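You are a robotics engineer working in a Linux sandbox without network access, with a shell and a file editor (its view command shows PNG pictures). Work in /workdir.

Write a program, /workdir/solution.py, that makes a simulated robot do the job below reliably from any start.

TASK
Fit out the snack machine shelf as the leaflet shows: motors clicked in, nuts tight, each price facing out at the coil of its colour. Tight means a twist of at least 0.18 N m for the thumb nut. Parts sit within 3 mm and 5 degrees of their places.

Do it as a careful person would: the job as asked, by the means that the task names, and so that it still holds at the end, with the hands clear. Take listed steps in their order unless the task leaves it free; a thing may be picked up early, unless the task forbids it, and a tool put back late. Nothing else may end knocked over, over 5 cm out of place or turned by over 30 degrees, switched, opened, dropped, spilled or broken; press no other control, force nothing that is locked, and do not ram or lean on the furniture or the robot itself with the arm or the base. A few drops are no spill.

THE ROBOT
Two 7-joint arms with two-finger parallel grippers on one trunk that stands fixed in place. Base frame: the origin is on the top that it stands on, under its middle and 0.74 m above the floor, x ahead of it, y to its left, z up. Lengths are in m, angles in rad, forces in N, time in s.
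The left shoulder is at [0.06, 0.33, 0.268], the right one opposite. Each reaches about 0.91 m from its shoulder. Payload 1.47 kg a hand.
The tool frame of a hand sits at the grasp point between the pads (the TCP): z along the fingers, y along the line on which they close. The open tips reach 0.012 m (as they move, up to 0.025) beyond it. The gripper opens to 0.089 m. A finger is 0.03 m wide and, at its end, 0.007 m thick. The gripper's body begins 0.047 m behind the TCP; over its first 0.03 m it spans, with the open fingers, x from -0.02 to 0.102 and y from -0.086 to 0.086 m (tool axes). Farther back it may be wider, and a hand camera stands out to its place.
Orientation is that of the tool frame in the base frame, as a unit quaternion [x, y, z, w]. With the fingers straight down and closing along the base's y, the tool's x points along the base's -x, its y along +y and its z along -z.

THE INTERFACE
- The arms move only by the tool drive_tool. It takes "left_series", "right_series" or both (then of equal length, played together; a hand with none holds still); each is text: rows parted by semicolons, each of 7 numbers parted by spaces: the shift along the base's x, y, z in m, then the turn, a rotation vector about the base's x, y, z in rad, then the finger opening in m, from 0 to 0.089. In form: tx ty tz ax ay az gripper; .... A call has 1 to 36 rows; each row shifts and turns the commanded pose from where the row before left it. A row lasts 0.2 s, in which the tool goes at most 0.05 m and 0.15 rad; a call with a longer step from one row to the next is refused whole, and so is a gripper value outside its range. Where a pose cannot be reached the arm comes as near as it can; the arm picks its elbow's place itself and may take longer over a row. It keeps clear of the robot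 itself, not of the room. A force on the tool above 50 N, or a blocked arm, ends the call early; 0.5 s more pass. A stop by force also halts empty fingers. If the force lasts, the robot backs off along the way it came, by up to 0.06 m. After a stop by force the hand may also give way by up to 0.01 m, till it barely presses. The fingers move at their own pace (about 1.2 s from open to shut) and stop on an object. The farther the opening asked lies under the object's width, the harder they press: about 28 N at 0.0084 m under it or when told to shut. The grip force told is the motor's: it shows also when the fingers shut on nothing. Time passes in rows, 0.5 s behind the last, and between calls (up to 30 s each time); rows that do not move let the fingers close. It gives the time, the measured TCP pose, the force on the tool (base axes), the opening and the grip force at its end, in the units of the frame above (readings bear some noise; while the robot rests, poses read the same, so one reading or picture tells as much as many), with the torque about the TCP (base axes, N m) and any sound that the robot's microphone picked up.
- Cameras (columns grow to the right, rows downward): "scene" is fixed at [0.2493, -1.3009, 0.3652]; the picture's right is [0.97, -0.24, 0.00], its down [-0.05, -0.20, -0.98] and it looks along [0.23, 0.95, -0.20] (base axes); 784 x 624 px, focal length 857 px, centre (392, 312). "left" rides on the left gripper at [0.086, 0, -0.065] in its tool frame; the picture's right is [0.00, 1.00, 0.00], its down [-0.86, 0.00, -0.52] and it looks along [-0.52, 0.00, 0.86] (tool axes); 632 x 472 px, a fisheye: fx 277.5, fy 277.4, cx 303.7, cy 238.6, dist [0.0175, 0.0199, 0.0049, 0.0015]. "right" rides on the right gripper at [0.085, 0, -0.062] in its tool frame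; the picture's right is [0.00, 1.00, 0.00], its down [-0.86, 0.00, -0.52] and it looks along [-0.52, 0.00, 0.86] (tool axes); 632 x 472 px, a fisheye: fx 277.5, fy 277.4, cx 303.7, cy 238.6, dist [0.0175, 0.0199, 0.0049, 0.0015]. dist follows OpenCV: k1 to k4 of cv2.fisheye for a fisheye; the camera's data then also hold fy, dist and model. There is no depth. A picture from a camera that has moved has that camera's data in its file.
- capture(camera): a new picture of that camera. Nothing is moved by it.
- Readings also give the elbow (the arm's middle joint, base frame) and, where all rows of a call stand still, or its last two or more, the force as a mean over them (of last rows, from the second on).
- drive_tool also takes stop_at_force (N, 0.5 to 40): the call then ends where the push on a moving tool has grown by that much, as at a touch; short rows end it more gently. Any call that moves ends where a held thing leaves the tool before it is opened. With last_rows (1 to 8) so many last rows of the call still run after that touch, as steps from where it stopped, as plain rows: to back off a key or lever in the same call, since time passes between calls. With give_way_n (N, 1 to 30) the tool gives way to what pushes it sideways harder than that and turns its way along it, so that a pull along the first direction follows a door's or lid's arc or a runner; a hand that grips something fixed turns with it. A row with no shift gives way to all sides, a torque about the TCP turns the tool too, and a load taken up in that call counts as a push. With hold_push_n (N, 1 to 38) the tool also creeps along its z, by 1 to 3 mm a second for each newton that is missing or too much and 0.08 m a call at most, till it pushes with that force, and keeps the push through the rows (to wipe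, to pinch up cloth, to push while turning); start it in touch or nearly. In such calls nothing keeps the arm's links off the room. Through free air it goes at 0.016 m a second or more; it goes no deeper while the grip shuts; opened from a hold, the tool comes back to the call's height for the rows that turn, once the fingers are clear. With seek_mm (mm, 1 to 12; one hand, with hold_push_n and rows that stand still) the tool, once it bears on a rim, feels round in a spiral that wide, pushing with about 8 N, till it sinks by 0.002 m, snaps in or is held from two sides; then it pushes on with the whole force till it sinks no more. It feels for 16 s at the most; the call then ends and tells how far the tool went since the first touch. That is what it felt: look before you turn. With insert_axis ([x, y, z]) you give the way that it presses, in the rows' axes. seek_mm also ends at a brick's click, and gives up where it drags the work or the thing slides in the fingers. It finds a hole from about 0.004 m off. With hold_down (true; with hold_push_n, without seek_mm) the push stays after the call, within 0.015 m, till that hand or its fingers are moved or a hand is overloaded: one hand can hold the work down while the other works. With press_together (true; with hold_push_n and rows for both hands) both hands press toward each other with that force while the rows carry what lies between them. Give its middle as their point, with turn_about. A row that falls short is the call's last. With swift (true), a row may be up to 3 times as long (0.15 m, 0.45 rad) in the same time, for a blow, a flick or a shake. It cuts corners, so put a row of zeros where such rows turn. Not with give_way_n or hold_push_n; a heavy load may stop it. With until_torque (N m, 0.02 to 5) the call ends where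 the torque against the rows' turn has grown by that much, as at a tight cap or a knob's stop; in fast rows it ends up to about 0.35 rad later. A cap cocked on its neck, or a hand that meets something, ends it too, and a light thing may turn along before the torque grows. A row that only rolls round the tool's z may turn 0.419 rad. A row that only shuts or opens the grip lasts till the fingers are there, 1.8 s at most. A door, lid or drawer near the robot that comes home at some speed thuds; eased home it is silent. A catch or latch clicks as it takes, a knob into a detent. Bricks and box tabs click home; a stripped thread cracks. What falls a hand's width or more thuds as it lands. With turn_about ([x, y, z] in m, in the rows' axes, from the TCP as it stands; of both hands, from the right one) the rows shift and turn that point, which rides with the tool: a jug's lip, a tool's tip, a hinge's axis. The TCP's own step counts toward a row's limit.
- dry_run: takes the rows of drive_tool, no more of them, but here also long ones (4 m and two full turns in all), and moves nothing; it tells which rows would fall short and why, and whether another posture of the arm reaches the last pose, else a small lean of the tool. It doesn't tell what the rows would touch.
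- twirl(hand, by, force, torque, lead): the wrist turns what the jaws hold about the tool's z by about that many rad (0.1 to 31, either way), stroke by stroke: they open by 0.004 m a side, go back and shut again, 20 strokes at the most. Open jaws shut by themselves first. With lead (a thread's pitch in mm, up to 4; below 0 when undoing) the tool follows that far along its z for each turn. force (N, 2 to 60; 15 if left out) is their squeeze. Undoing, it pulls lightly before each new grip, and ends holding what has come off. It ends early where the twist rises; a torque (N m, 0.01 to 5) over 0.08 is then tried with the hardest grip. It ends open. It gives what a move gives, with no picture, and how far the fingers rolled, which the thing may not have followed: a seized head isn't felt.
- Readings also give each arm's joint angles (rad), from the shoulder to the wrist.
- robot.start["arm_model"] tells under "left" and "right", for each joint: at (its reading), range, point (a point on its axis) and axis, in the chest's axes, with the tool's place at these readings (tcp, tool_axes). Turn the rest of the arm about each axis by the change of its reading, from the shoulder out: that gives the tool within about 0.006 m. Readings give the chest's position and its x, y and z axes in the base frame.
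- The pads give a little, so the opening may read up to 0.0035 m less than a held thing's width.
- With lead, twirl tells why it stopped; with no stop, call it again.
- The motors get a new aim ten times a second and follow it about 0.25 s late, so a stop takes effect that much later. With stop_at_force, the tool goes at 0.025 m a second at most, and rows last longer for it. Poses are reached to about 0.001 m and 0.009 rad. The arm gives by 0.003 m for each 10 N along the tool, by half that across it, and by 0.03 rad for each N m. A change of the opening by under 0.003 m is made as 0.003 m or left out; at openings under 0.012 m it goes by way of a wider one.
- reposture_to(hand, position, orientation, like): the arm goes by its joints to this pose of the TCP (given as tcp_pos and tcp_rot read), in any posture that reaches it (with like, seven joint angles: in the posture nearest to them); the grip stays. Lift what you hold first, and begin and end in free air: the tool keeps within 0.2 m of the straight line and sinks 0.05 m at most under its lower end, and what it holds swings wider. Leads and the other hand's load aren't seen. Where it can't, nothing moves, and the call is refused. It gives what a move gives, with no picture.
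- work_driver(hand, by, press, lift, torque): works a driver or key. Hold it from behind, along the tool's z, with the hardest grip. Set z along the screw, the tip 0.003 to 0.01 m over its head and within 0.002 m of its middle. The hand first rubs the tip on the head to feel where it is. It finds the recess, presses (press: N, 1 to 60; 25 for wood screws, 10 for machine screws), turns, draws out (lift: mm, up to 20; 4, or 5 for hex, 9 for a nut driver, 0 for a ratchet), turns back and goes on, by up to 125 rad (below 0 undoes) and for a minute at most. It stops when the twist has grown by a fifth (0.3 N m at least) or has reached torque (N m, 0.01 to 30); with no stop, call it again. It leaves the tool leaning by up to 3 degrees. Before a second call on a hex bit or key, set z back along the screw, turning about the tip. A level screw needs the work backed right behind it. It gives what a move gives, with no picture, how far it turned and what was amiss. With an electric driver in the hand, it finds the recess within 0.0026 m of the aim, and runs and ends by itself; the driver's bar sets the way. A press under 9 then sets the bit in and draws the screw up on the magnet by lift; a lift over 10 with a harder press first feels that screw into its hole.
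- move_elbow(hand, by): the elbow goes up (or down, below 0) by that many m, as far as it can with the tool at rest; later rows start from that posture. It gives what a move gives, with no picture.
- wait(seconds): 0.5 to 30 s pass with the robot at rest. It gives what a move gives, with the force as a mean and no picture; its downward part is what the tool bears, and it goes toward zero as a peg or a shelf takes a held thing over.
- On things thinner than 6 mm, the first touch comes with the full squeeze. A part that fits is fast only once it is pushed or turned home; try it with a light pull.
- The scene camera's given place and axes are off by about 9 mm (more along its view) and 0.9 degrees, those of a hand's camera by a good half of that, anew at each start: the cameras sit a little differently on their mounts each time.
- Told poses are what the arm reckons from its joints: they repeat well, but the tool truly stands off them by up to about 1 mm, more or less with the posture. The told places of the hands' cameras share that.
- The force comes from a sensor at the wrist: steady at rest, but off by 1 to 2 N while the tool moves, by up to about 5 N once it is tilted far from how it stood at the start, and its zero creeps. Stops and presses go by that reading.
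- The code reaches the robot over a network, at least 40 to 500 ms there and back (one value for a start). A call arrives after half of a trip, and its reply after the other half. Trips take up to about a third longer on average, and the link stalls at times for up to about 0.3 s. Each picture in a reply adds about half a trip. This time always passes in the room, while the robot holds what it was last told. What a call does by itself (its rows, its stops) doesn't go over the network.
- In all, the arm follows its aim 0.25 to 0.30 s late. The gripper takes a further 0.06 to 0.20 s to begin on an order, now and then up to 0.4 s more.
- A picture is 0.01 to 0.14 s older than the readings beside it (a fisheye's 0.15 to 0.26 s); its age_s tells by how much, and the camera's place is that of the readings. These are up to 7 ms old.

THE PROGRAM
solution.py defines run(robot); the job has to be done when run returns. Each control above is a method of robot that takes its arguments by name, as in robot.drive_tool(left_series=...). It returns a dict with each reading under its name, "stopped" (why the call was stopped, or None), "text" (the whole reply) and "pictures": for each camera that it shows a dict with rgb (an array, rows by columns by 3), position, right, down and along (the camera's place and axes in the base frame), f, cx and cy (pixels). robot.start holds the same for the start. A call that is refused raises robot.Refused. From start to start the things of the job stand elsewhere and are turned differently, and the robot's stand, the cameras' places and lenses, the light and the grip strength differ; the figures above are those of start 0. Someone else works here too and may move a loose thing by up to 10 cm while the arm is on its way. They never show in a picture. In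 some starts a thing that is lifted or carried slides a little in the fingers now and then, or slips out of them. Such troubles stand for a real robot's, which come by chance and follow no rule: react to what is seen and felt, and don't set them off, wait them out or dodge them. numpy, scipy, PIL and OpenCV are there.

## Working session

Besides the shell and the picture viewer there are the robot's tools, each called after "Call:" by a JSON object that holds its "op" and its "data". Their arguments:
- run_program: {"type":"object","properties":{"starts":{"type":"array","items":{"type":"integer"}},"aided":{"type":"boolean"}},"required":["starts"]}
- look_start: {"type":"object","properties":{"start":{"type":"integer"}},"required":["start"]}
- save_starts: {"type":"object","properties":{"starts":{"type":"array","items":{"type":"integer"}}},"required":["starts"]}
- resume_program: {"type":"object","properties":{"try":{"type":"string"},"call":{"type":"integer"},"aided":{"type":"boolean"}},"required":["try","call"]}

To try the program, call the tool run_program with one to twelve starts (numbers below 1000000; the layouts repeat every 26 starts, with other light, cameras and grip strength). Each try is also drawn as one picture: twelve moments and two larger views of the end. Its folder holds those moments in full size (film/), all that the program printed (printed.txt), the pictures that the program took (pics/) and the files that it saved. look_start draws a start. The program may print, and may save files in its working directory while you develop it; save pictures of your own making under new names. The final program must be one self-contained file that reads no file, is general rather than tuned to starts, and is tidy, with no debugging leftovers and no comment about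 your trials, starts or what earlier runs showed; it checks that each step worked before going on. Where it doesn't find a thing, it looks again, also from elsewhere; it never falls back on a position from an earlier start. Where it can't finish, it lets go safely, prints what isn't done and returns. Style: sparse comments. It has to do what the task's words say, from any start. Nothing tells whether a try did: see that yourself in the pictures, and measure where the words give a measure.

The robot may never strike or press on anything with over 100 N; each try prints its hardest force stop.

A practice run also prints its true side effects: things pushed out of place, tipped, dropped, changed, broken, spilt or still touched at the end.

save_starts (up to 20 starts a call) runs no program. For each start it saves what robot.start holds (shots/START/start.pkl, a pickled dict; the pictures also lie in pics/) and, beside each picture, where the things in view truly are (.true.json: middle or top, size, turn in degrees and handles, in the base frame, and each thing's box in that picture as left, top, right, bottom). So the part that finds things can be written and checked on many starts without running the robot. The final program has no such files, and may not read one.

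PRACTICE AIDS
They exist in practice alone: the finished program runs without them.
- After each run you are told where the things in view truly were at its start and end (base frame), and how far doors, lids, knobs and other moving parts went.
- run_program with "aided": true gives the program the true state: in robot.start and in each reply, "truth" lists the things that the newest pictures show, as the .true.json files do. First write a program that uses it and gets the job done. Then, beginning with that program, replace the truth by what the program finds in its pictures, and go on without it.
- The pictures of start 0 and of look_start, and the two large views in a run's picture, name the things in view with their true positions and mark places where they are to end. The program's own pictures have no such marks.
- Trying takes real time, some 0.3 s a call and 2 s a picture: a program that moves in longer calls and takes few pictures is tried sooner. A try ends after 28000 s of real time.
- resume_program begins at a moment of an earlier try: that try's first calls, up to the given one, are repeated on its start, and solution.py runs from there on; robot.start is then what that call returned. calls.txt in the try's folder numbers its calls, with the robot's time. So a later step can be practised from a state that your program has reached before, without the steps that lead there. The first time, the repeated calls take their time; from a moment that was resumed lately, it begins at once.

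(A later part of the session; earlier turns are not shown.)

```bash
cd /workdir; wc -l src/*.py dev/*.py; cat src/a_math.py src/b_shape.py src/c_kin.py
```

```text
    75 src/a_math.py
   100 src/b_shape.py
    62 src/c_kin.py
   208 src/d_parts.py
   297 src/e_arm.py
   258 src/f_view.py
   283 src/g_find.py
   257 src/h_cell.py
   155 src/i_plan.py
   122 src/j_act.py
    89 src/k_job.py
    39 dev/base.py
     7 dev/ck.py
    20 dev/e1.py
    29 dev/e2.py
    41 dev/e3.py
    38 dev/e4.py
    29 dev/e4r.py
    30 dev/e5r.py
     7 dev/ed.py
    14 dev/kin0.py
    22 dev/lf.py
    20 dev/lf2.py
    51 dev/lib.py
    14 dev/m1.py
    21 dev/m2.py
    31 dev/m3.py
    46 dev/m4.py
    25 dev/m5.py
    22 dev/m6.py
    19 dev/m7.py
    30 dev/m8.py
    21 dev/m9.py
   139 dev/meas.py
    16 dev/mem.py
    13 dev/mont.py
    35 dev/ov.py
    33 dev/p1.py
    12 dev/pk.py
    17 dev/rect.py
    44 dev/s1.py
    18 dev/sc.py
    90 dev/sim.py
    17 dev/t1.py
     5 dev/t10.py
     9 dev/t2.py
    15 dev/t3.py
    13 dev/t4.py
    18 dev/t5.py
    20 dev/t6.py
    18 dev/t7.py
    13 dev/t8.py
    12 dev/t9.py
    19 dev/v1.py
    31 dev/v2.py
    11 dev/v3.py
    12 dev/v4.py
    17 dev/v5.py
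    22 dev/v6.py
    21 dev/x0.py
    45 dev/x1.py
    13 dev/x2.py
   160 dev/z_dev.py
  3390 total
"""Fit out the snack machine shelf: dividers, motors, coils, cover, thumb nuts, price tags."""
import itertools

import cv2
import numpy as np
from scipy.sparse.csgraph import dijkstra
from scipy.spatial import ConvexHull, cKDTree
from scipy.spatial.transform import Rotation

MM = 0.001
X, Y, Z = np.eye(3)


# ---------------------------------------------------------------- frames

def frame(rotation=np.eye(3), origin=(0, 0, 0)):
    T = np.eye(4)
    T[:3, :3] = rotation
    T[:3, 3] = origin
    return T


def shift(x=0.0, y=0.0, z=0.0):
    return frame(origin=(x, y, z))


def turn(axis, angle):
    return frame(Rotation.from_rotvec(np.asarray(axis, float) * angle).as_matrix())


def twist(v):
    return frame(Rotation.from_rotvec(v[3:]).as_matrix(), v[:3])


def untwist(T):
    return np.r_[T[:3, 3], Rotation.from_matrix(T[:3, :3]).as_rotvec()]


def inv(T):
    return frame(T[:3, :3].T, -T[:3, :3].T @ T[:3, 3])


def carry(T, points):
    return np.asarray(points, float) @ T[:3, :3].T + T[:3, 3]


def moved(T, by):
    return shift(*by) @ T


def unit(v):
    v = np.asarray(v, float)
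    return v / np.maximum(np.linalg.norm(v, axis=-1, keepdims=True), 1e-12)


def norm(v):
    return np.linalg.norm(v, axis=-1)


def wrap(angle):
    return (angle + np.pi) % (2 * np.pi) - np.pi


def heading(T):
    return np.arctan2(T[1, 0], T[0, 0])


def planar(x, y, yaw):
    return shift(x, y) @ turn(Z, yaw)


def hanging(position, yaw, lean=0.0):
    """Tool pose with the fingers down; the camera is on the side that yaw points to and rises with lean."""
    return shift(*position) @ turn(Z, yaw) @ turn(X, np.pi) @ turn(Y, lean)


# ---------------------------------------------------------------- shapes

class Solid:
    """A convex body, given by its corners in mm."""

    def __init__(self, corners, colour):
        self.corners, self.colour = np.array(corners, float) * MM, colour
        hull = ConvexHull(self.corners)
        self.triangles, self.normals = self.corners[hull.simplices], hull.equations[:, :3]
        first = np.unique(np.round(hull.equations, 6) + 0.0, axis=0, return_index=True)[1]
        self.planes = hull.equations[np.sort(first)]
        on = np.abs(self.corners @ self.planes[:, :3].T + self.planes[:, 3]) < 1e-7
        self.edges = [(*np.flatnonzero(on[:, i] & on[:, j])[:2], i, j)
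                      for i, j in itertools.combinations(range(len(self.planes)), 2)
                      if (on[:, i] & on[:, j]).sum() > 1]
        self.outline = np.vstack([np.linspace(self.corners[a], self.corners[b], 6) for a, b, _, _ in self.edges])


def box(xs, ys, zs, colour):
    return Solid(list(itertools.product(xs, ys, zs)), colour)


def prism(outline, axis, span, colour):
    return Solid([np.insert(np.array(p, float), axis, s) for s in span for p in outline], colour)


def ring(radius, count, centre=(0, 0), phase=0.0):
    angles = (np.arange(count) + phase) * 2 * np.pi / count
    return np.c_[np.cos(angles), np.sin(angles)] * radius + centre


class Shape:
    """Convex solids and a wire, sampled along their edges and over their faces."""

    def __init__(self, solids, step=3.0, wire=None, wire_radius=0.0):
        self.solids, self.step = solids, step * MM
        self.corners = np.vstack([s.corners for s in solids])
        self.planes = np.vstack([s.planes for s in solids])
        self.starts = np.cumsum([0] + [len(s.planes) for s in solids[:-1]])
        self.sample_edges(step * MM)
        self.sample_faces(2 * step * MM)
        self.wire = np.zeros((0, 3)) if wire is None else wire * MM
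        self.wire_runs = self.wire if wire is None else unit(np.gradient(wire, axis=0))
        self.wire_radius = wire_radius * MM
        self.cloud = np.vstack([self.corners, self.points, self.patches] + [
            self.wire + sense * self.wire_radius * side for sense in (1, -1) for side in (Y, np.cross(self.wire_runs, Y))])
        self.middle = (self.cloud.min(0) + self.cloud.max(0)) / 2
        self.radius = norm(self.cloud - self.middle).max()

    def sample_edges(self, step):
        rows, offset = [], 0
        for s in self.solids:
            for a, b, i, j in s.edges:
                length = norm(s.corners[a] - s.corners[b])
                count = int(round(length / step)) or int(length > 0.9 * MM)
                rows += [[a + offset, b + offset, (k + 0.5) / count, *s.planes[i, :3], *s.planes[j, :3]]
                         for k in range(count)]
            offset += len(s.corners)
        rows = np.array(rows)
        a, b = self.corners[rows[:, 0].astype(int)], self.corners[rows[:, 1].astype(int)]
        points, n1, n2 = a + (b - a) * rows[:, 2:3], rows[:, 3:6], rows[:, 6:9]
        bend = (n1 * n2).sum(1, keepdims=True)
        out1, out2, e = unit(n2 - bend * n1), unit(n1 - bend * n2), 0.05 * MM
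        flush = [self.inside(points + e * (out - n)) & ~self.inside(points + e * (out + n))
                 for out, n in ((out1, n1), (out2, n2))]
        buried = self.inside(points + e * (n1 - out1)) & self.inside(points + e * (n2 - out2))
        keep = ~(flush[0] | flush[1] | buried)
        self.rows, self.points, self.tangents = rows[keep, :3], points[keep], unit(b - a)[keep]
        self.sides, self.sharp = np.stack([n1, n2], 1)[keep], bend[keep, 0] < 0.8

    def sample_faces(self, step):
        random, found = np.random.default_rng(0), []
        for s in self.solids:
            sides = s.triangles[:, 1:] - s.triangles[:, :1]
            areas = norm(np.cross(sides[:, 0], sides[:, 1])) / 2
            count = int(areas.sum() / step ** 2) + 1
            pick = np.searchsorted(np.cumsum(areas), (np.arange(count) + 0.5) / count * areas.sum())
            points = np.einsum('nk,nkd->nd', random.dirichlet((1, 1, 1), count), s.triangles[pick])
            found.append(np.c_[points, s.normals[pick], np.full(count, s.colour)])
        found = np.vstack(found)
        found = found[~self.inside(found[:, :3] + 0.05 * MM * found[:, 3:6])]
        self.patches, self.patch_normals, self.patch_colours = found[:, :3], found[:, 3:6], found[:, 6].astype(int)

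    def gap(self, points):
        """A lower bound of the distance from each point to the solids; negative inside."""
        heights = points @ self.planes[:, :3].T + self.planes[:, 3]
        return np.maximum.reduceat(heights, self.starts, axis=1).min(1)

    def inside(self, points):
        return self.gap(points) < 0

    def hides(self, eye, points, grown=-0.06 * MM):
        near = self.planes[:, :3] @ eye + self.planes[:, 3] - grown
        far = points @ self.planes[:, :3].T + self.planes[:, 3] - grown
        cut = near / np.where(np.abs(near - far) < 1e-12, 1e-12, near - far)
        enter = np.where(near > 0, np.where(far > 0, 2.0, cut), 0.0)
        leave = np.where((near <= 0) & (far > 0), cut, 1.0)
        return (np.maximum.reduceat(enter, self.starts, axis=1) < np.minimum.reduceat(leave, self.starts, axis=1)).any(1)


# ---------------------------------------------------------------- arm kinematics

def spin(axis, angles):
    K = np.cross(np.eye(3), axis)
    return np.eye(3) + np.sin(angles)[:, None, None] * K + (1 - np.cos(angles))[:, None, None] * (K @ K)


class Chain:
    def __init__(self, model, chest):
        self.at = np.array(model['at'])
        self.range = np.array(model['range'])
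        self.points = carry(chest, model['point'])
        self.axes = unit(model['axis']) @ chest[:3, :3].T
        self.tool = chest @ frame(Rotation.from_matrix(np.array(model['tool_axes']).T).as_matrix(), model['tcp'])
        self.shoulder = self.points[0]
        self.sense = np.sign(self.axes[0, 2])

    def forward(self, q):
        q = np.atleast_2d(q) - self.at
        R, t = np.tile(np.eye(3), (len(q), 1, 1)), np.zeros((len(q), 3))
        points, axes = [], []
        for i in range(7):
            points.append(R @ self.points[i] + t)
            axes.append(R @ self.axes[i])
            R = R @ spin(self.axes[i], q[:, i])
            t = points[-1] - R @ self.points[i]
        T = np.tile(np.eye(4), (len(q), 1, 1))
        T[:, :3, :3] = R @ self.tool[:3, :3]
        T[:, :3, 3] = R @ self.tool[:3, 3] + t
        return T, np.stack(points, 1), np.stack(axes, 1)

    def settle(self, goals, q, rounds=30):
        """Newton steps toward the goals with the elbow's swing (third joint) held."""
        q, free = np.array(q, float), [0, 1, 3, 4, 5, 6]
        for _ in range(rounds):
            T, points, axes = self.forward(q)
            swing = Rotation.from_matrix(goals[:, :3, :3] @ T[:, :3, :3].transpose(0, 2, 1)).as_rotvec()
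            error = np.c_[goals[:, :3, 3] - T[:, :3, 3], 0.2 * swing]
            miss = norm(error)
            if miss.max() < 1e-5:
                break
            J = np.concatenate([np.cross(axes, T[:, None, :3, 3] - points), 0.2 * axes], 2)[:, free]
            step = np.linalg.solve(J @ J.transpose(0, 2, 1) + 1e-4 * np.eye(6), J @ error[..., None])[..., 0]
            q[:, free] += step / np.maximum(1, np.abs(step).max(1, keepdims=True) / 0.4)
        return q, miss < 5e-4

    def seeds(self, goals, swing, wrist):
        reach = goals[:, :3, 3] - 0.2 * goals[:, :3, 2] - self.shoulder
        azimuth = np.arctan2(reach[:, 1], reach[:, 0])
        far = np.clip(np.hypot(reach[:, 0], reach[:, 1]), 0.2, 0.75)
        q = np.zeros((len(goals), 7))
        q[:, 0] = self.sense * azimuth - swing * 0.8
        q[:, 1], q[:, 2], q[:, 3] = 2.6 * far - 1.15, swing, 3.4 - 2.6 * far
        q[:, 4], q[:, 5] = wrist, 1.0
        rest = self.forward(q)[0][:, :3, :3].transpose(0, 2, 1) @ goals[:, :3, :3]
        q[:, 6] = self.sense * np.arctan2(rest[:, 1, 0] - rest[:, 0, 1], rest[:, 0, 0] + rest[:, 1, 1])
        return q

    def room(self, q):
        return np.minimum(q - self.range[:, 0], self.range[:, 1] - q)
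```

```bash
cd /workdir; cat src/d_parts.py
```

```text
# ---------------------------------------------------------------- the parts (mm)

WOOD, DARK, BLACK, GREY, STEEL, WHITE, IVORY, BLUE, RED, YELLOW, GREEN = range(11)
LANES = {RED: -72, YELLOW: 0, GREEN: 72}
TURNS = {RED: 4, YELLOW: 5, GREEN: 7}
NAMES = {RED: 'red', YELLOW: 'yellow', GREEN: 'green'}
FLOOR, STUD_Y, POST_TOP, POCKET_Y = 5.8, 101.9, 63.5, -120.4


def tip(opening):
    """How far the finger tips reach beyond the TCP."""
    return (np.sqrt(55 ** 2 - (opening / MM / 2 - 9) ** 2) - 30.5) * MM


def hand_boxes(opening):
    o, t = opening / MM / 2, tip(opening) / MM
    finger = [((-15.6, 15.6), (o, o + 7), (t - 39, t)), ((-7.7, 7.7), (o, o + 14), (t - 39, t - 7.3)),
              ((-17, 17), (max(o - 16, 0), o + 22), (-50, t - 37)), ((-12, 12), (0, o + 36), (-60, min(t - 50, -36)))]
    body = [((-22, 22), (-64 - 0.55 * o, 64 + 0.55 * o), (-82, -45)), ((-42, 42), (-55, 55), (-160, -75)),
            ((20, 105), (-19, 19), (-135, -44)), ((-66, -20), (-26, 26), (-135, -86))]
    return np.array(finger + [(x, (-y[1], -y[0]), z) for x, y, z in finger] + body) * MM


def finger_shape(opening):
    o, t = opening / MM / 2, tip(opening) / MM
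    plate = [(s * x, z) for s in (1, -1) for x, z in ((13.6, t), (15.6, t - 2), (15.6, t - 39))]
    return Shape([solid for s in (1, -1) for solid in (
        prism(plate, 1, (s * (o + 0.2), s * (o + 7)), BLACK),
        box((-7.7, 7.7), (s * (o + 7), s * (o + 13.9)), (t - 39, t - 7.3), BLACK))], 2.0)


class Grasp:
    def __init__(self, pose, width, gapes, cost, firm):
        self.pose, self.width, self.gapes, self.cost, self.firm = pose, width * MM, np.array(gapes) * MM, cost, firm


def pinches(point, across, toward, leans, width, depth, spares=(20, 12, 7), cost=0.0, firm=False, sides=(0,)):
    """Grasps that close along across at a point, their tips depth beyond it. Firm ones may fit the part."""
    found = []
    for lean, sense, side in itertools.product(np.radians(leans), (1, -1), sides):
        axes = np.c_[np.cross(sense * across, toward), sense * across, toward]
        pose = shift(*np.array(point) * MM) @ turn(across, lean) @ frame(axes)
        found.append(Grasp(pose @ shift(side * MM, 0, depth * MM - tip(width * MM)), width,
                           [np.clip(width + s, 12.5, 88) for s in spares], cost + abs(side) / 20 + firm * 2 * abs(lean), firm))
    return found


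def resting(shape, down):
    T = frame(Rotation.align_vectors([-Z], [down])[0].as_matrix())
    return moved(T, (0, 0, -carry(T, shape.corners)[:, 2].min()))


def turns_about(point, axes, angles):
    centre = shift(*np.array(point) * MM)
    return [centre @ turn(axis, angle) @ inv(centre) for axis in axes for angle in np.radians(angles)]


class Kind:
    """A shape with the ways it can lie, be held and be mistaken. The rise takes it clear of its seat."""

    def __init__(self, name, colour, shape, downs=(-Z,), grasps=(), twins=(0.0,), rise=0.0, mixups=()):
        self.name, self.colour, self.shape, self.grasps, self.rise = name, colour, shape, list(grasps), rise * MM
        self.rests = [resting(shape, np.array(down, float)) for down in downs]
        self.twins, self.mixups = [turn(Z, angle) for angle in twins], list(mixups)
        self.hull = shape.cloud[ConvexHull(shape.cloud).vertices]
        self.bounds = np.stack([shape.cloud.min(0), shape.cloud.max(0)], 1)
        marked = shape.patches[shape.patch_colours == colour]
        self.mark, self.mark_size = marked.mean(0), np.sort(np.ptp(marked, axis=0))[1] * 0.6

    def foot(self, pose):
        return carry(pose, self.shape.corners)[:, 2].min()


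def shelf_kind():
    solids = [box((-108.2, 108.2), (-126, 123), (0, FLOOR), DARK), box((-108.2, 108.2), (123, 126), (0, 17), DARK),
              box((-108.2, 108.2), (-126, -114.4), (FLOOR, 9.1), DARK),
              box((-108.2, 108.2), (71.9, 75.9), (FLOOR, 23.2), DARK)]
    solids += [box(xs, (71.9, 75.9), (23.2, 37.2), DARK) for xs in ((-108.2, -78), (-66, -6), (6, 66), (78, 108.2))]
    for s in (1, -1):
        solids.append(box((s * 108.2, s * 111), (-126, 123), (0, 37), DARK))
        for x in LANES.values():
            edge = POCKET_Y + s * 5.8
            solids += [
                prism(ring(2.8, 8, (x + s * 12, 103.8)), 2, (FLOOR, 13), STEEL),
                prism([(x + s * u, z) for u, z in ((26.5, 9.1), (26.5, 20.2), (24.6, 20.2), (23.5, 17.7), (23.5, 9.1))],
                      1, (-126, -114.4), DARK),
                prism([(edge - s * v, z) for v, z in ((0, 9.1), (0, 20.2), (1.8, 20.2), (2.9, 17.7), (2.9, 9.1))],
                      0, (x - 26.5, x + 26.5), DARK)]
        for x, ys in itertools.product((-36, 36), ((-110.45, -102.4), (64, 71.9))):
            cheek = ((5.35, FLOOR), (5.35, 29.1), (3.8, 29.1), (2.46, 25.4), (2.46, FLOOR))
            solids.append(prism([(x + s * u, z) for u, z in cheek], 1, ys, DARK))
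        solids += [prism(ring(7, 6, (s * 36, STUD_Y), 0.5), 2, (FLOOR, POST_TOP), STEEL),
                   prism(ring(2.8, 12, (s * 36, STUD_Y)), 2, (POST_TOP, 76), STEEL),
                   box((s * 30.65, s * 41.35), (-114.1, -110.45), (FLOOR, 29.1), DARK)]
    return Kind('shelf', DARK, Shape(solids), mixups=turns_about((0, 0, 0), [Z], (90, 180, 270)))


def divider_kind():
    outline = [(-90.25, 0), (-90.25, 35.5), (-66.25, 56), (90.25, 56), (90.25, 0)]
    grasps = []
    for y in (0, -25, 25, -50, 50, 70):
        grasps += pinches((0, y, 45), X, -Z, (0, -15, 15, -30, 30), 4, 11, cost=abs(y) / 25, firm=True)
    for y in (0, -25, 25):
        grasps += pinches((0, y, 28), Z, X, (0, 180), 56, 1.5, cost=abs(y) / 50)
    return Kind('divider', GREY, Shape([prism(outline, 0, (-2, 2), GREY)]), (-Z, X, -X), grasps, rise=26,
                mixups=turns_about((0, 0, 28), np.eye(3), [180]))


def motor_kind():
    solids = [box((-20, 20), (-15, 12), (0, 11), BLUE), box((-19.8, 19.8), (-11.8, 11.8), (11, 56.8), BLUE),
              box((-17, 17), (-9, 9), (56.8, 57.1), WHITE), box((-14, 14), (-27, -11.8), (11, 19), IVORY)]
    solids += [prism([(s * x, z) for x, z in ((14, 19), (14, 44), (5.9, 44), (4.4, 41), (4.4, 19))],
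                     1, (-27, -11.8), IVORY) for s in (1, -1)]
    around = range(0, 360, 15)
    grasps = pinches((0, 0, 51), Y, -Z, (0,), 24, 5.5, firm=True)
    grasps += pinches((0, 0, 30), X, -Z, around, 40, 8, (24, 14, 8))
    grasps += pinches((0, 0, 44), X, -Z, around, 40, 8, (24, 14, 8), cost=0.6)
    grasps += pinches((0, -7.5, 28), Y, -Z, around, 39, 4, (24, 14, 8), cost=0.8)
    grasps += pinches((0, 0, 28.5), Z, X, range(0, 360, 30), 57, 6, cost=1.0)
    return Kind('motor', BLUE, Shape(solids, 2.0), (-Z, -Y, Y, X, -X, Z), grasps, rise=14,
                mixups=turns_about((0, 0, 28.5), np.eye(3), [180]))


def coil_kind(colour):
    pitch = 160 / TURNS[colour]

    def wire(t):
        angle = 2 * np.pi * (t + 0.75)
        return np.stack([25.5 * np.cos(angle), -4 - pitch * t, 27.2 + 25.5 * np.sin(angle)], -1)

    solids = [prism(ring(29.39, 8, (0, 27.2), 0.5), 1, (-6, 6), colour), box((-4, 4), (6, 28), (22.2, 32.2), colour)]
    grasps = []
    for t in np.arange(0.5, TURNS[colour], 1 / 24):
        point = wire(t)
        inward = unit(np.array([0, point[1], 27.2]) - point)
        if abs(point[1] + 58) < 34:
            across = unit(np.cross(wire(t + 1e-3) - wire(t - 1e-3), inward))
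            firm = inward[2] < -0.85
            cost = abs(point[1] + 58) / 15 + firm * 3 * abs(inward[0])
            grasps += pinches(point, across, inward, (0,), 4, min(pitch / 4.6, 6.5), (min(pitch - 14.5, 14), 6), cost, firm)
    helix = wire(np.linspace(0.1, TURNS[colour], 44 * TURNS[colour]))
    downs = [(np.sin(a), 0, -np.cos(a)) for a in np.arange(8) * np.pi / 4]
    return Kind(NAMES[colour] + ' coil', colour, Shape(solids, 2.5, helix, 2.0), downs, grasps, rise=30,
                mixups=turns_about((0, 0, 27.2), [Y], range(45, 360, 45)))


def cover_kind():
    solids = [box((-104, 104), (-24, 24), (0, 2.6), STEEL), box((-4, 4), (-18, 18), (2.6, 21), BLACK)]
    grasps = pinches((0, 0, 13), X, -Z, (0,), 8, 8, firm=True)
    grasps += pinches((0, 0, 16), X, -Z, (-15, 15, -30, 30), 8, 5, firm=True)
    grasps += pinches((0, 0, 16), Y, -Z, (0, -15, 15, -30, 30), 36, 5, cost=1.5, firm=True)
    for x in (-25, 25):
        grasps += pinches((x, 0, 1.3), Y, Z, (0, 180), 48, 1, cost=1.0)
    return Kind('cover', STEEL, Shape(solids), (-Z, (0.19, 0, 1), (0, 0.7, 1)), grasps, (0, np.pi), rise=16)


def nut_kind():
    solids = [prism(ring(12.2, 24), 2, (4, 16), BLACK), prism(ring(8, 16), 2, (0, 4), BLACK)]
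    grasps = []
    for angle in np.radians(range(0, 180, 30)):
        across = np.array([np.cos(angle), np.sin(angle), 0])
        grasps += pinches((0, 0, 11), across, -Z, (0,), 24, 4, firm=True)
        grasps += pinches((0, 0, 10), across, -Z, (30, 60, 120, 150, 210, 240, 300, 330), 24, 3, sides=(-9, 9))
    return Kind('thumb nut', BLACK, Shape(solids, 2.0), (-Z, Z, X), grasps, np.arange(12) * np.pi / 6, rise=8,
                mixups=turns_about((0, 0, 8), [X], [180]))


def tag_kind(colour):
    solids = [box((-23, 23), (-2.4, 2.4), (0, 32), colour), box((-18, 18), (-2.6, -2.4), (14, 29), WHITE)]
    grasps = pinches((0, 0, 25), Y, -Z, (0,), 4.8, 6, firm=True)
    grasps += pinches((0, 0, 27), Y, -Z, (-20, 20), 4.8, 5, firm=True)
    grasps += pinches((0, 0, 8), X, Y, (0, 180), 46, 1.9) + pinches((0, 0, 16), Z, Y, (0, 180), 32, 1.9, cost=1.0)
    return Kind(NAMES[colour] + ' price tag', colour, Shape(solids, 2.0), (-Z, -Y, Y), grasps, rise=13,
                mixups=turns_about((0, 0, 16), np.eye(3), [180]))


SHELF, DIVIDER, MOTOR, COVER, NUT = shelf_kind(), divider_kind(), motor_kind(), cover_kind(), nut_kind()
COILS = {colour: coil_kind(colour) for colour in LANES}
TAGS = {colour: tag_kind(colour) for colour in LANES}
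LEAFLET = Kind('leaflet', WHITE, Shape([prism([(-96.5, 1), (53.5, 264.4), (55, 263.4), (-95, 0)], 0, (-210, 210), WHITE),
                                        box((-210, 210), (-90, 96.5), (0, 2), STEEL)], 6.0))
RACK = Kind('rack', WOOD, Shape([box((-42, 42), (-60, 60), (0, 4), WOOD)]
                                + [box((-42, 42), (y - 6, y + 6), (4, 22), WOOD) for y in (-50, 50)]))
HOLDER = Kind('holder', WOOD, Shape([box((-30, 30), (-72, 72), (0, 4), WOOD)]
                                    + [box((-26, 26), (y - 5.5, y + 5.5), (4, 15), WOOD) for y in (-55, 0, 55)]))
FULL_RACK = Kind('rack of dividers', GREY, Shape(RACK.shape.solids + [
    Solid(DIVIDER.shape.corners / MM + (x, 0, 8), GREY) for x in (-22, 22)]), mixups=[turn(Z, np.pi)])
COLUMN = Kind('column', WHITE, Shape([prism(ring(radius, 12), 2, zs, WHITE) for radius, zs in (
    (65, (0, 14)), (49, (14, 200)), (72, (200, 330)))] + [box((-95, -40), (-15, 15), (20, 60), WHITE)], 6.0))
MAST = Kind('mast', BLACK, Shape([
    prism(ring(47, 12), 2, (0, 60), BLACK), box((-128, 80), (-28, 28), (60, 116), BLACK),
    prism([(-24, 116), (24, 116), (-20, 800), (-130, 800)], 1, (-21, 21), BLACK)], 6.0))


class Thing:
    """A part at a pose in the base frame or, while an arm holds it, in that arm's tool frame."""

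    def __init__(self, kind, pose):
        self.kind, self.pose = kind, pose
        self.arm = self.seat = None
        self.lost = self.tilted = False
        self.haunts, self.failures = [], {}

    @property
    def middle(self):
        return carry(self.pose, self.kind.shape.middle)
```

```bash
cd /workdir; cat src/e_arm.py
```

```text
# ---------------------------------------------------------------- arms

class Snag(Exception):
    """A step did not go as planned."""


BALL = np.array([unit(v) for v in itertools.product((-1, 0, 1), repeat=3) if any(v)])
LINK_RADII = np.array([0.065, 0.065, 0.068, 0.06, 0.056, 0.056, 0.06, 0.058, 0.05])
RISES = np.array([0, 0.012, 0.024, 0.036, 0.05, 0.07, 0.09, 0.12, 0.16, 0.2, 0.25, 0.3])


def corners_of(boxes):
    return np.concatenate([boxes[:, [0, 1, 2], pick] for pick in itertools.product((0, 1), repeat=3)])


def boxes_gap(boxes, points, most=0.03):
    """The least distance from any of the boxes to any of the points, which are given as three rows."""
    boxes = boxes.astype(np.float32)
    for axis in range(3):
        points = points[:, (points[axis] > boxes[:, axis, 0].min() - most) & (points[axis] < boxes[:, axis, 1].max() + most)]
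    squares = sum(np.maximum(np.maximum(boxes[:, axis, :1] - points[axis], points[axis] - boxes[:, axis, 1:]), 0) ** 2
                  for axis in range(3))
    return float(squares.min(initial=most ** 2)) ** 0.5


def between(start, end, reach, swing=0.13):
    """Poses along a straight move, at most reach and swing apart."""
    step, roll = end[:3, 3] - start[:3, 3], untwist(end @ inv(start))[3:]
    count = int(max(1, np.ceil(norm(step) / reach), np.ceil(norm(roll) / swing)))
    return [frame(Rotation.from_rotvec(roll * s).as_matrix() @ start[:3, :3], start[:3, 3] + step * s)
            for s in np.arange(1, count + 1) / count]


def alike(q0, q1):
    """Whether the arm gets from one posture to the other by itself, with no swing of its elbow or flip of its wrist."""
    return abs(q0[2] - q1[2]) < 0.5 and abs(q0[4] - q1[4]) < 1.2 and min(q0[5], q1[5]) > 0.25


def shortest(joints, places, firsts, lasts, clear, tries):
    """The cheapest chain of postures whose legs prove clear. The first ones may begin it and the next end it, at a cost."""
    a, b, count = len(firsts), len(firsts) + len(lasts), len(joints)
    costs = np.zeros((count + 2, count + 2))
    costs[:count, :count] = 0.1 + norm(places[:, None] - places) + 0.1 * norm(joints[:, None] - joints)
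    costs[:, :a] = costs[a:b] = 0
    costs[count, :a], costs[a:b, count + 1] = np.add(firsts, 0.1), np.add(lasts, 0.1)
    proven = set()
    for _ in range(tries):
        before, chain = dijkstra(costs, indices=count, return_predecessors=True)[1], [count + 1]
        while chain[0] >= 0 and chain[0] != count:
            chain.insert(0, before[chain[0]])
        if chain[0] < 0:
            break
        for leg in zip(chain[1:-2], chain[2:-1]):
            if leg not in proven and not clear(*joints[list(leg)]):
                costs[leg] = 0
                break
            proven.add(leg)
        else:
            return list(joints[chain[1:-1]])
    return None


class Surroundings:
    """What an arm has to keep clear of: points on things, the table top and the walls."""

    def __init__(self, points, column, floor, walls):
        self.points, self.floor, self.walls = np.vstack([points, column]).T.astype(np.float32, 'C'), floor, walls
        self.tree = cKDTree(points)

    def room_gap(self, points):
        return (self.walls[:, 2] - points[:, :2] @ self.walls[:, :2].T).min(initial=1.0)

    def gap(self, T, boxes, hull, most):
        hull, back = carry(T, hull), inv(T).astype(np.float32)
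        gap = min(hull[:, 2].min() - self.floor, self.room_gap(hull))
        return gap if gap < 0 else min(gap, boxes_gap(boxes, back[:3, :3] @ self.points + back[:3, 3:], most))

    def hand_gap(self, T, opening, most=0.03):
        boxes = hand_boxes(opening)
        return self.gap(T, boxes, corners_of(boxes), most)

    def load_gap(self, T, kind, most=0.03):
        return self.gap(T, kind.bounds[None], kind.hull, most)

    def links_gap(self, centres):
        gaps = np.minimum(self.tree.query(centres, distance_upper_bound=0.2)[0], centres[..., 2] - self.floor)
        walls = (self.walls[:, 2] - centres[..., :2] @ self.walls[:, :2].T).min(-1, initial=1.0)
        return (np.minimum(gaps, walls) - LINK_RADII).min(-1)


class Arm:
    def __init__(self, robot, state, name):
        self.robot, self.state, self.name = robot, state, name
        self.chain = Chain(state['arm_model'][name], frame(np.array(state['chest axes']).T, state['chest position']))
        self.aim, self.jaw, self.load = self.pose, min(self.read('opening'), 0.089), None
        self.column, self.camera = Thing(COLUMN, shift(*self.chain.shoulder[:2])), None

    def read(self, key):
        return np.array(self.state[f'{self.name}_{key}'], float)

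    @property
    def pose(self):
        return frame(Rotation.from_quat(self.read('tcp_rot')).as_matrix(), self.read('tcp_pos'))

    @property
    def joints(self):
        return self.read('joint angles')

    def links(self, q):
        T, points, _ = self.chain.forward(q)
        shoulder, elbow, wrist, flange = points[:, 0], points[:, 3], points[:, 5], T[:, :3, 3] - 0.165 * T[:, :3, 2]
        return np.stack([shoulder + (points[:, 2] - shoulder) * s for s in (0.45, 0.8)]
                        + [elbow + (wrist - elbow) * s for s in (0, 0.25, 0.5, 0.75, 1)]
                        + [flange - 0.075 * T[:, :3, 2], flange], 1)

    def cloud(self, q=None):
        q = self.joints if q is None else q
        balls = self.links(q)[0][:, None] + LINK_RADII[:, None, None] * BALL
        boxes = hand_boxes(self.read('opening'))
        hand = boxes.mean(2)[:, None] + np.ptp(boxes, axis=2)[:, None] / 2 * np.sign(BALL)
        return np.vstack([balls.reshape(-1, 3), carry(self.chain.forward(q)[0][0], hand.reshape(-1, 3))])

    def postures(self, goals):
        """The handiest joint angles for each tool pose and their cost, which is infinite out of reach."""
        goals = np.array(goals).reshape(-1, 4, 4)
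        best, costs = np.zeros((len(goals), 7)), np.full(len(goals), np.inf)
        for swing, wrist in ((0, 0), (0, 1.3), (0, -1.3), (0.6, 0), (-0.6, 0), (1.1, 0.8), (-1.1, -0.8)):
            pending = np.flatnonzero(costs > 0.5 + 2 * abs(swing))
            if len(pending):
                q, found = self.chain.settle(goals[pending], self.chain.seeds(goals[pending], swing, wrist), 18)
                q[:, [0, 4, 6]] = wrap(q[:, [0, 4, 6]])
                cost = np.where(found, self.strain(q), np.inf)
                better = cost < costs[pending]
                best[pending[better]], costs[pending[better]] = q[better], cost[better]
        return best, costs

    def nearby(self, goal, q):
        """The joint angles for a tool pose in the same posture as q, if there are any."""
        q, found = self.chain.settle(goal[None], q[None])
        return q[0] if found[0] and self.strain(q)[0] < np.inf else None

    def strain(self, q):
        room = self.chain.room(q)
        tight = np.maximum(1 - room / (0.3, 0.3, 0.3, 0.2, 0.5, 0.3, 0.55), 0)
        cost = (4 * (tight ** 2).sum(1) + 2 * np.abs(q[:, 2]) + 0.3 * q[:, 4] ** 2
                + 2 * np.exp(-(q[:, 5] / 0.25) ** 2) + 3 * np.maximum(q[:, 3] * -1 + 1.0, 0))
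        return np.where(room.min(1) > 0.04, cost, np.inf)

    def path(self, q0, q1):
        """Closely spaced joint angles from one posture to another, and the tool's poses there."""
        places = self.chain.forward(np.linspace(q0, q1, 5))[0][:, :3, 3]
        joints = np.linspace(q0, q1, int(max(norm(np.diff(places, axis=0)).sum() / 0.011, np.abs(q1 - q0).max() / 0.07)) + 2)
        return joints, self.chain.forward(joints)[0]

    def vias(self, q0, q1, level):
        """Postures scattered about the way between two others."""
        random, count = np.random.default_rng(0), 150
        shares = np.clip(random.uniform((0, -0.7, -0.7), (1, 1.7, 1.7), (count, 3)), 0, 1)
        seeds, scatter = q0 + (q1 - q0) * shares[:, (0, 1, 1, 1, 1, 1, 2)], random.uniform(0.2, 1, count)
        seeds[:, 6] += scatter * random.normal(0, 0.6, count)
        poses = self.chain.forward(seeds)[0]
        outward = poses[:, :2, 3] - self.chain.shoulder[:2]
        radius = np.abs(norm(outward) + scatter * random.normal(-0.04, 0.08, count) - 0.17) + 0.17
        poses[:, :2, 3] = self.chain.shoulder[:2] + unit(outward) * radius[:, None]
        poses[:, 2, 3] = level + 0.3 * random.uniform(0.3, 1, count) ** 2
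        joints, found = self.chain.settle(poses, seeds, 12)
        return joints[found & (self.chain.room(joints).min(1) > 0.1)]

    def route(self, around, start, q0, goal, q1, opening, load=None):
        """Postures along a short clear way, the first above the start and the last above the goal.

        The load is a kind and its pose in the hand."""
        ends = np.array([start[:3, 3], goal[:3, 3]])
        margin = 0.009 + 0.05 * load[0].shape.radius if load and alike(q0, q1) else 0.02
        elbow_room = min(0.005, around.links_gap(self.links(q0))[0] - 0.003)

        def free(T):
            need = min(margin, 0.002 + 0.5 * norm(ends - T[:3, 3]).min())
            return (around.hand_gap(T, opening, 1.01 * need) > need
                    and (not load or around.load_gap(T @ load[1], load[0], 1.01 * need) > need))

        def clear(a, b):
            joints, poses = self.path(a, b)
            return (all(free(poses[i]) for i in np.argsort((np.arange(len(poses)) * 0.382 + 0.5) % 1))
                    and around.links_gap(self.links(joints)).min() > elbow_room)

        def above(T, q):
            joints, found = self.chain.settle(np.array([moved(T, rise * Z) for rise in RISES]), np.tile(q, (len(RISES), 1)))
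            found &= (self.chain.room(joints).min(1) > 0.01) & (around.links_gap(self.links(joints)) > elbow_room)
            return [(q, rise) for q, rise, reached in zip(joints, RISES, np.cumprod(found)) if reached and free(moved(T, rise * Z))]

        firsts, lasts = above(start, q0), above(goal, q1)
        for wide in (False, True) if firsts and lasts else ():
            if wide:
                firsts, lasts, margin = firsts[::3], lasts[::3], min(margin, 0.013)
            nodes = [q for q, _ in firsts + lasts]
            if wide:
                vias = self.vias(q0, q1, ends[:, 2].min())
                vias = vias[around.links_gap(self.links(vias)) > 0.01]
                nodes += [q for q, T in zip(vias, self.chain.forward(vias)[0]) if free(T)]
            found = shortest(np.array(nodes), self.chain.forward(nodes)[0][:, :3, 3],
                             [rise for _, rise in firsts], [rise for _, rise in lasts], clear, 500 if wide else 70)
            if found:
                return found
        return None

    def call(self, control, **arguments):
        self.state.update({'heard': None, **getattr(self.robot, control)(**arguments)})
        return self.state['stopped']

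    def drive(self, poses, jaw=None, **options):
        """Plays tool poses as rows and tells why the call stopped, if it did."""
        self.jaw = self.jaw if jaw is None else jaw
        stopped = None
        for first in range(0, len(poses), 36):
            rows = []
            for T in poses[first:first + 36]:
                rows.append([*(T[:3, 3] - self.aim[:3, 3]), *untwist(T @ inv(self.aim))[3:], self.jaw])
                self.aim = T
            series = '; '.join(' '.join(f'{v:.5f}' for v in row) for row in rows)
            stopped = self.call('drive_tool', **{self.name + '_series': series}, **options)
            if stopped:
                break
        self.catch_up(stopped or 'hold_push_n' in options)
        return stopped

    def catch_up(self, fully):
        lag = untwist(inv(self.aim) @ self.pose)
        if fully:
            self.aim = self.pose
        elif norm(self.read('wrist_force')) < 5:
            self.aim = self.aim @ twist(lag * (1 if norm(lag[:3]) > 0.0035 or norm(lag[3:]) > 0.035 else 0.15))

    def follow(self, poses, jaw=None):
        stopped = self.drive(poses, jaw)
        miss = untwist(inv(poses[-1]) @ self.pose)
        if stopped or norm(miss[:3]) > 0.004 or norm(miss[3:]) > 0.04:
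            raise Snag(stopped or 'the arm fell short')

    def glide(self, goal, reach=0.03, jaw=None):
        self.follow(between(self.aim, goal, reach), jaw)

    def feel(self, goals, force, reach=0.004):
        """Moves through the goals until it touches something, and tells whether it did."""
        stopped = self.drive([T for a, b in zip([self.aim, *goals], goals) for T in between(a, b, reach)], stop_at_force=force)
        if stopped and 'force' not in stopped:
            raise Snag(stopped)
        return bool(stopped)

    def close_in(self, goal, way, last, force, beyond=0.0):
        """Feels its way to the goal, making up for its lag before the last stretch; tells how far short it stopped."""
        if not self.feel([moved(goal, -way * max(last + 0.006, 0.7 * (goal - self.aim)[:3, 3] @ way)), moved(goal, -way * (last + 0.004))], force):
            aim = goal @ inv(self.pose) @ self.aim
            self.feel([moved(aim, -way * last), moved(aim, way * beyond)], force, 0.002)
        return (goal - self.pose)[:3, 3] @ way

    def set_jaw(self, opening):
        self.drive([self.aim], opening)

    def way(self, around, goal, q, opening):
        return self.route(around, self.aim, self.joints, goal, q, opening, self.load and (self.load.kind, self.load.pose))

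    def travel(self, around, goal, q, jaw=None):
        knots = None if q is None else self.way(around, goal, q, max(jaw or 0, self.read('opening')))
        if knots is None:
            raise Snag('no clear way')
        tops = self.chain.forward(knots)[0]
        by_rows, rows = self.load and alike(self.joints, q), between(self.aim, tops[0], 0.025)
        for a, b, top in zip(knots, knots[1:], tops[1:]):
            if not by_rows and np.abs(b - a).max() > 0.35:
                if rows and norm(rows[-1][:3, 3] - self.aim[:3, 3]) > 0.003:
                    self.follow(rows)
                rows = []
                if self.reposture(top, b):
                    continue
            poses = self.path(a, b)[1]
            rows.append(poses[0])
            for T, ahead in zip(poses[1:], poses[2:]):
                step = untwist(inv(rows[-1]) @ ahead)
                if norm(step[:3]) > 0.036 or norm(step[3:]) > 0.14:
                    rows += between(rows[-1], T, 0.045, 0.145)
            rows += between(rows[-1], top, 0.045, 0.145)
        self.follow(rows + [tops[-1]] + between(tops[-1], goal, 0.025), jaw)

    def reposture(self, goal, q):
        try:
            stopped = self.call('reposture_to', hand=self.name, position=goal[:3, 3].tolist(), like=q.tolist(),
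                                orientation=Rotation.from_matrix(goal[:3, :3]).as_quat().tolist())
        except self.robot.Refused:
            return False
        self.aim = goal
        self.catch_up(stopped)
        if stopped:
            raise Snag(stopped)
        return True
```

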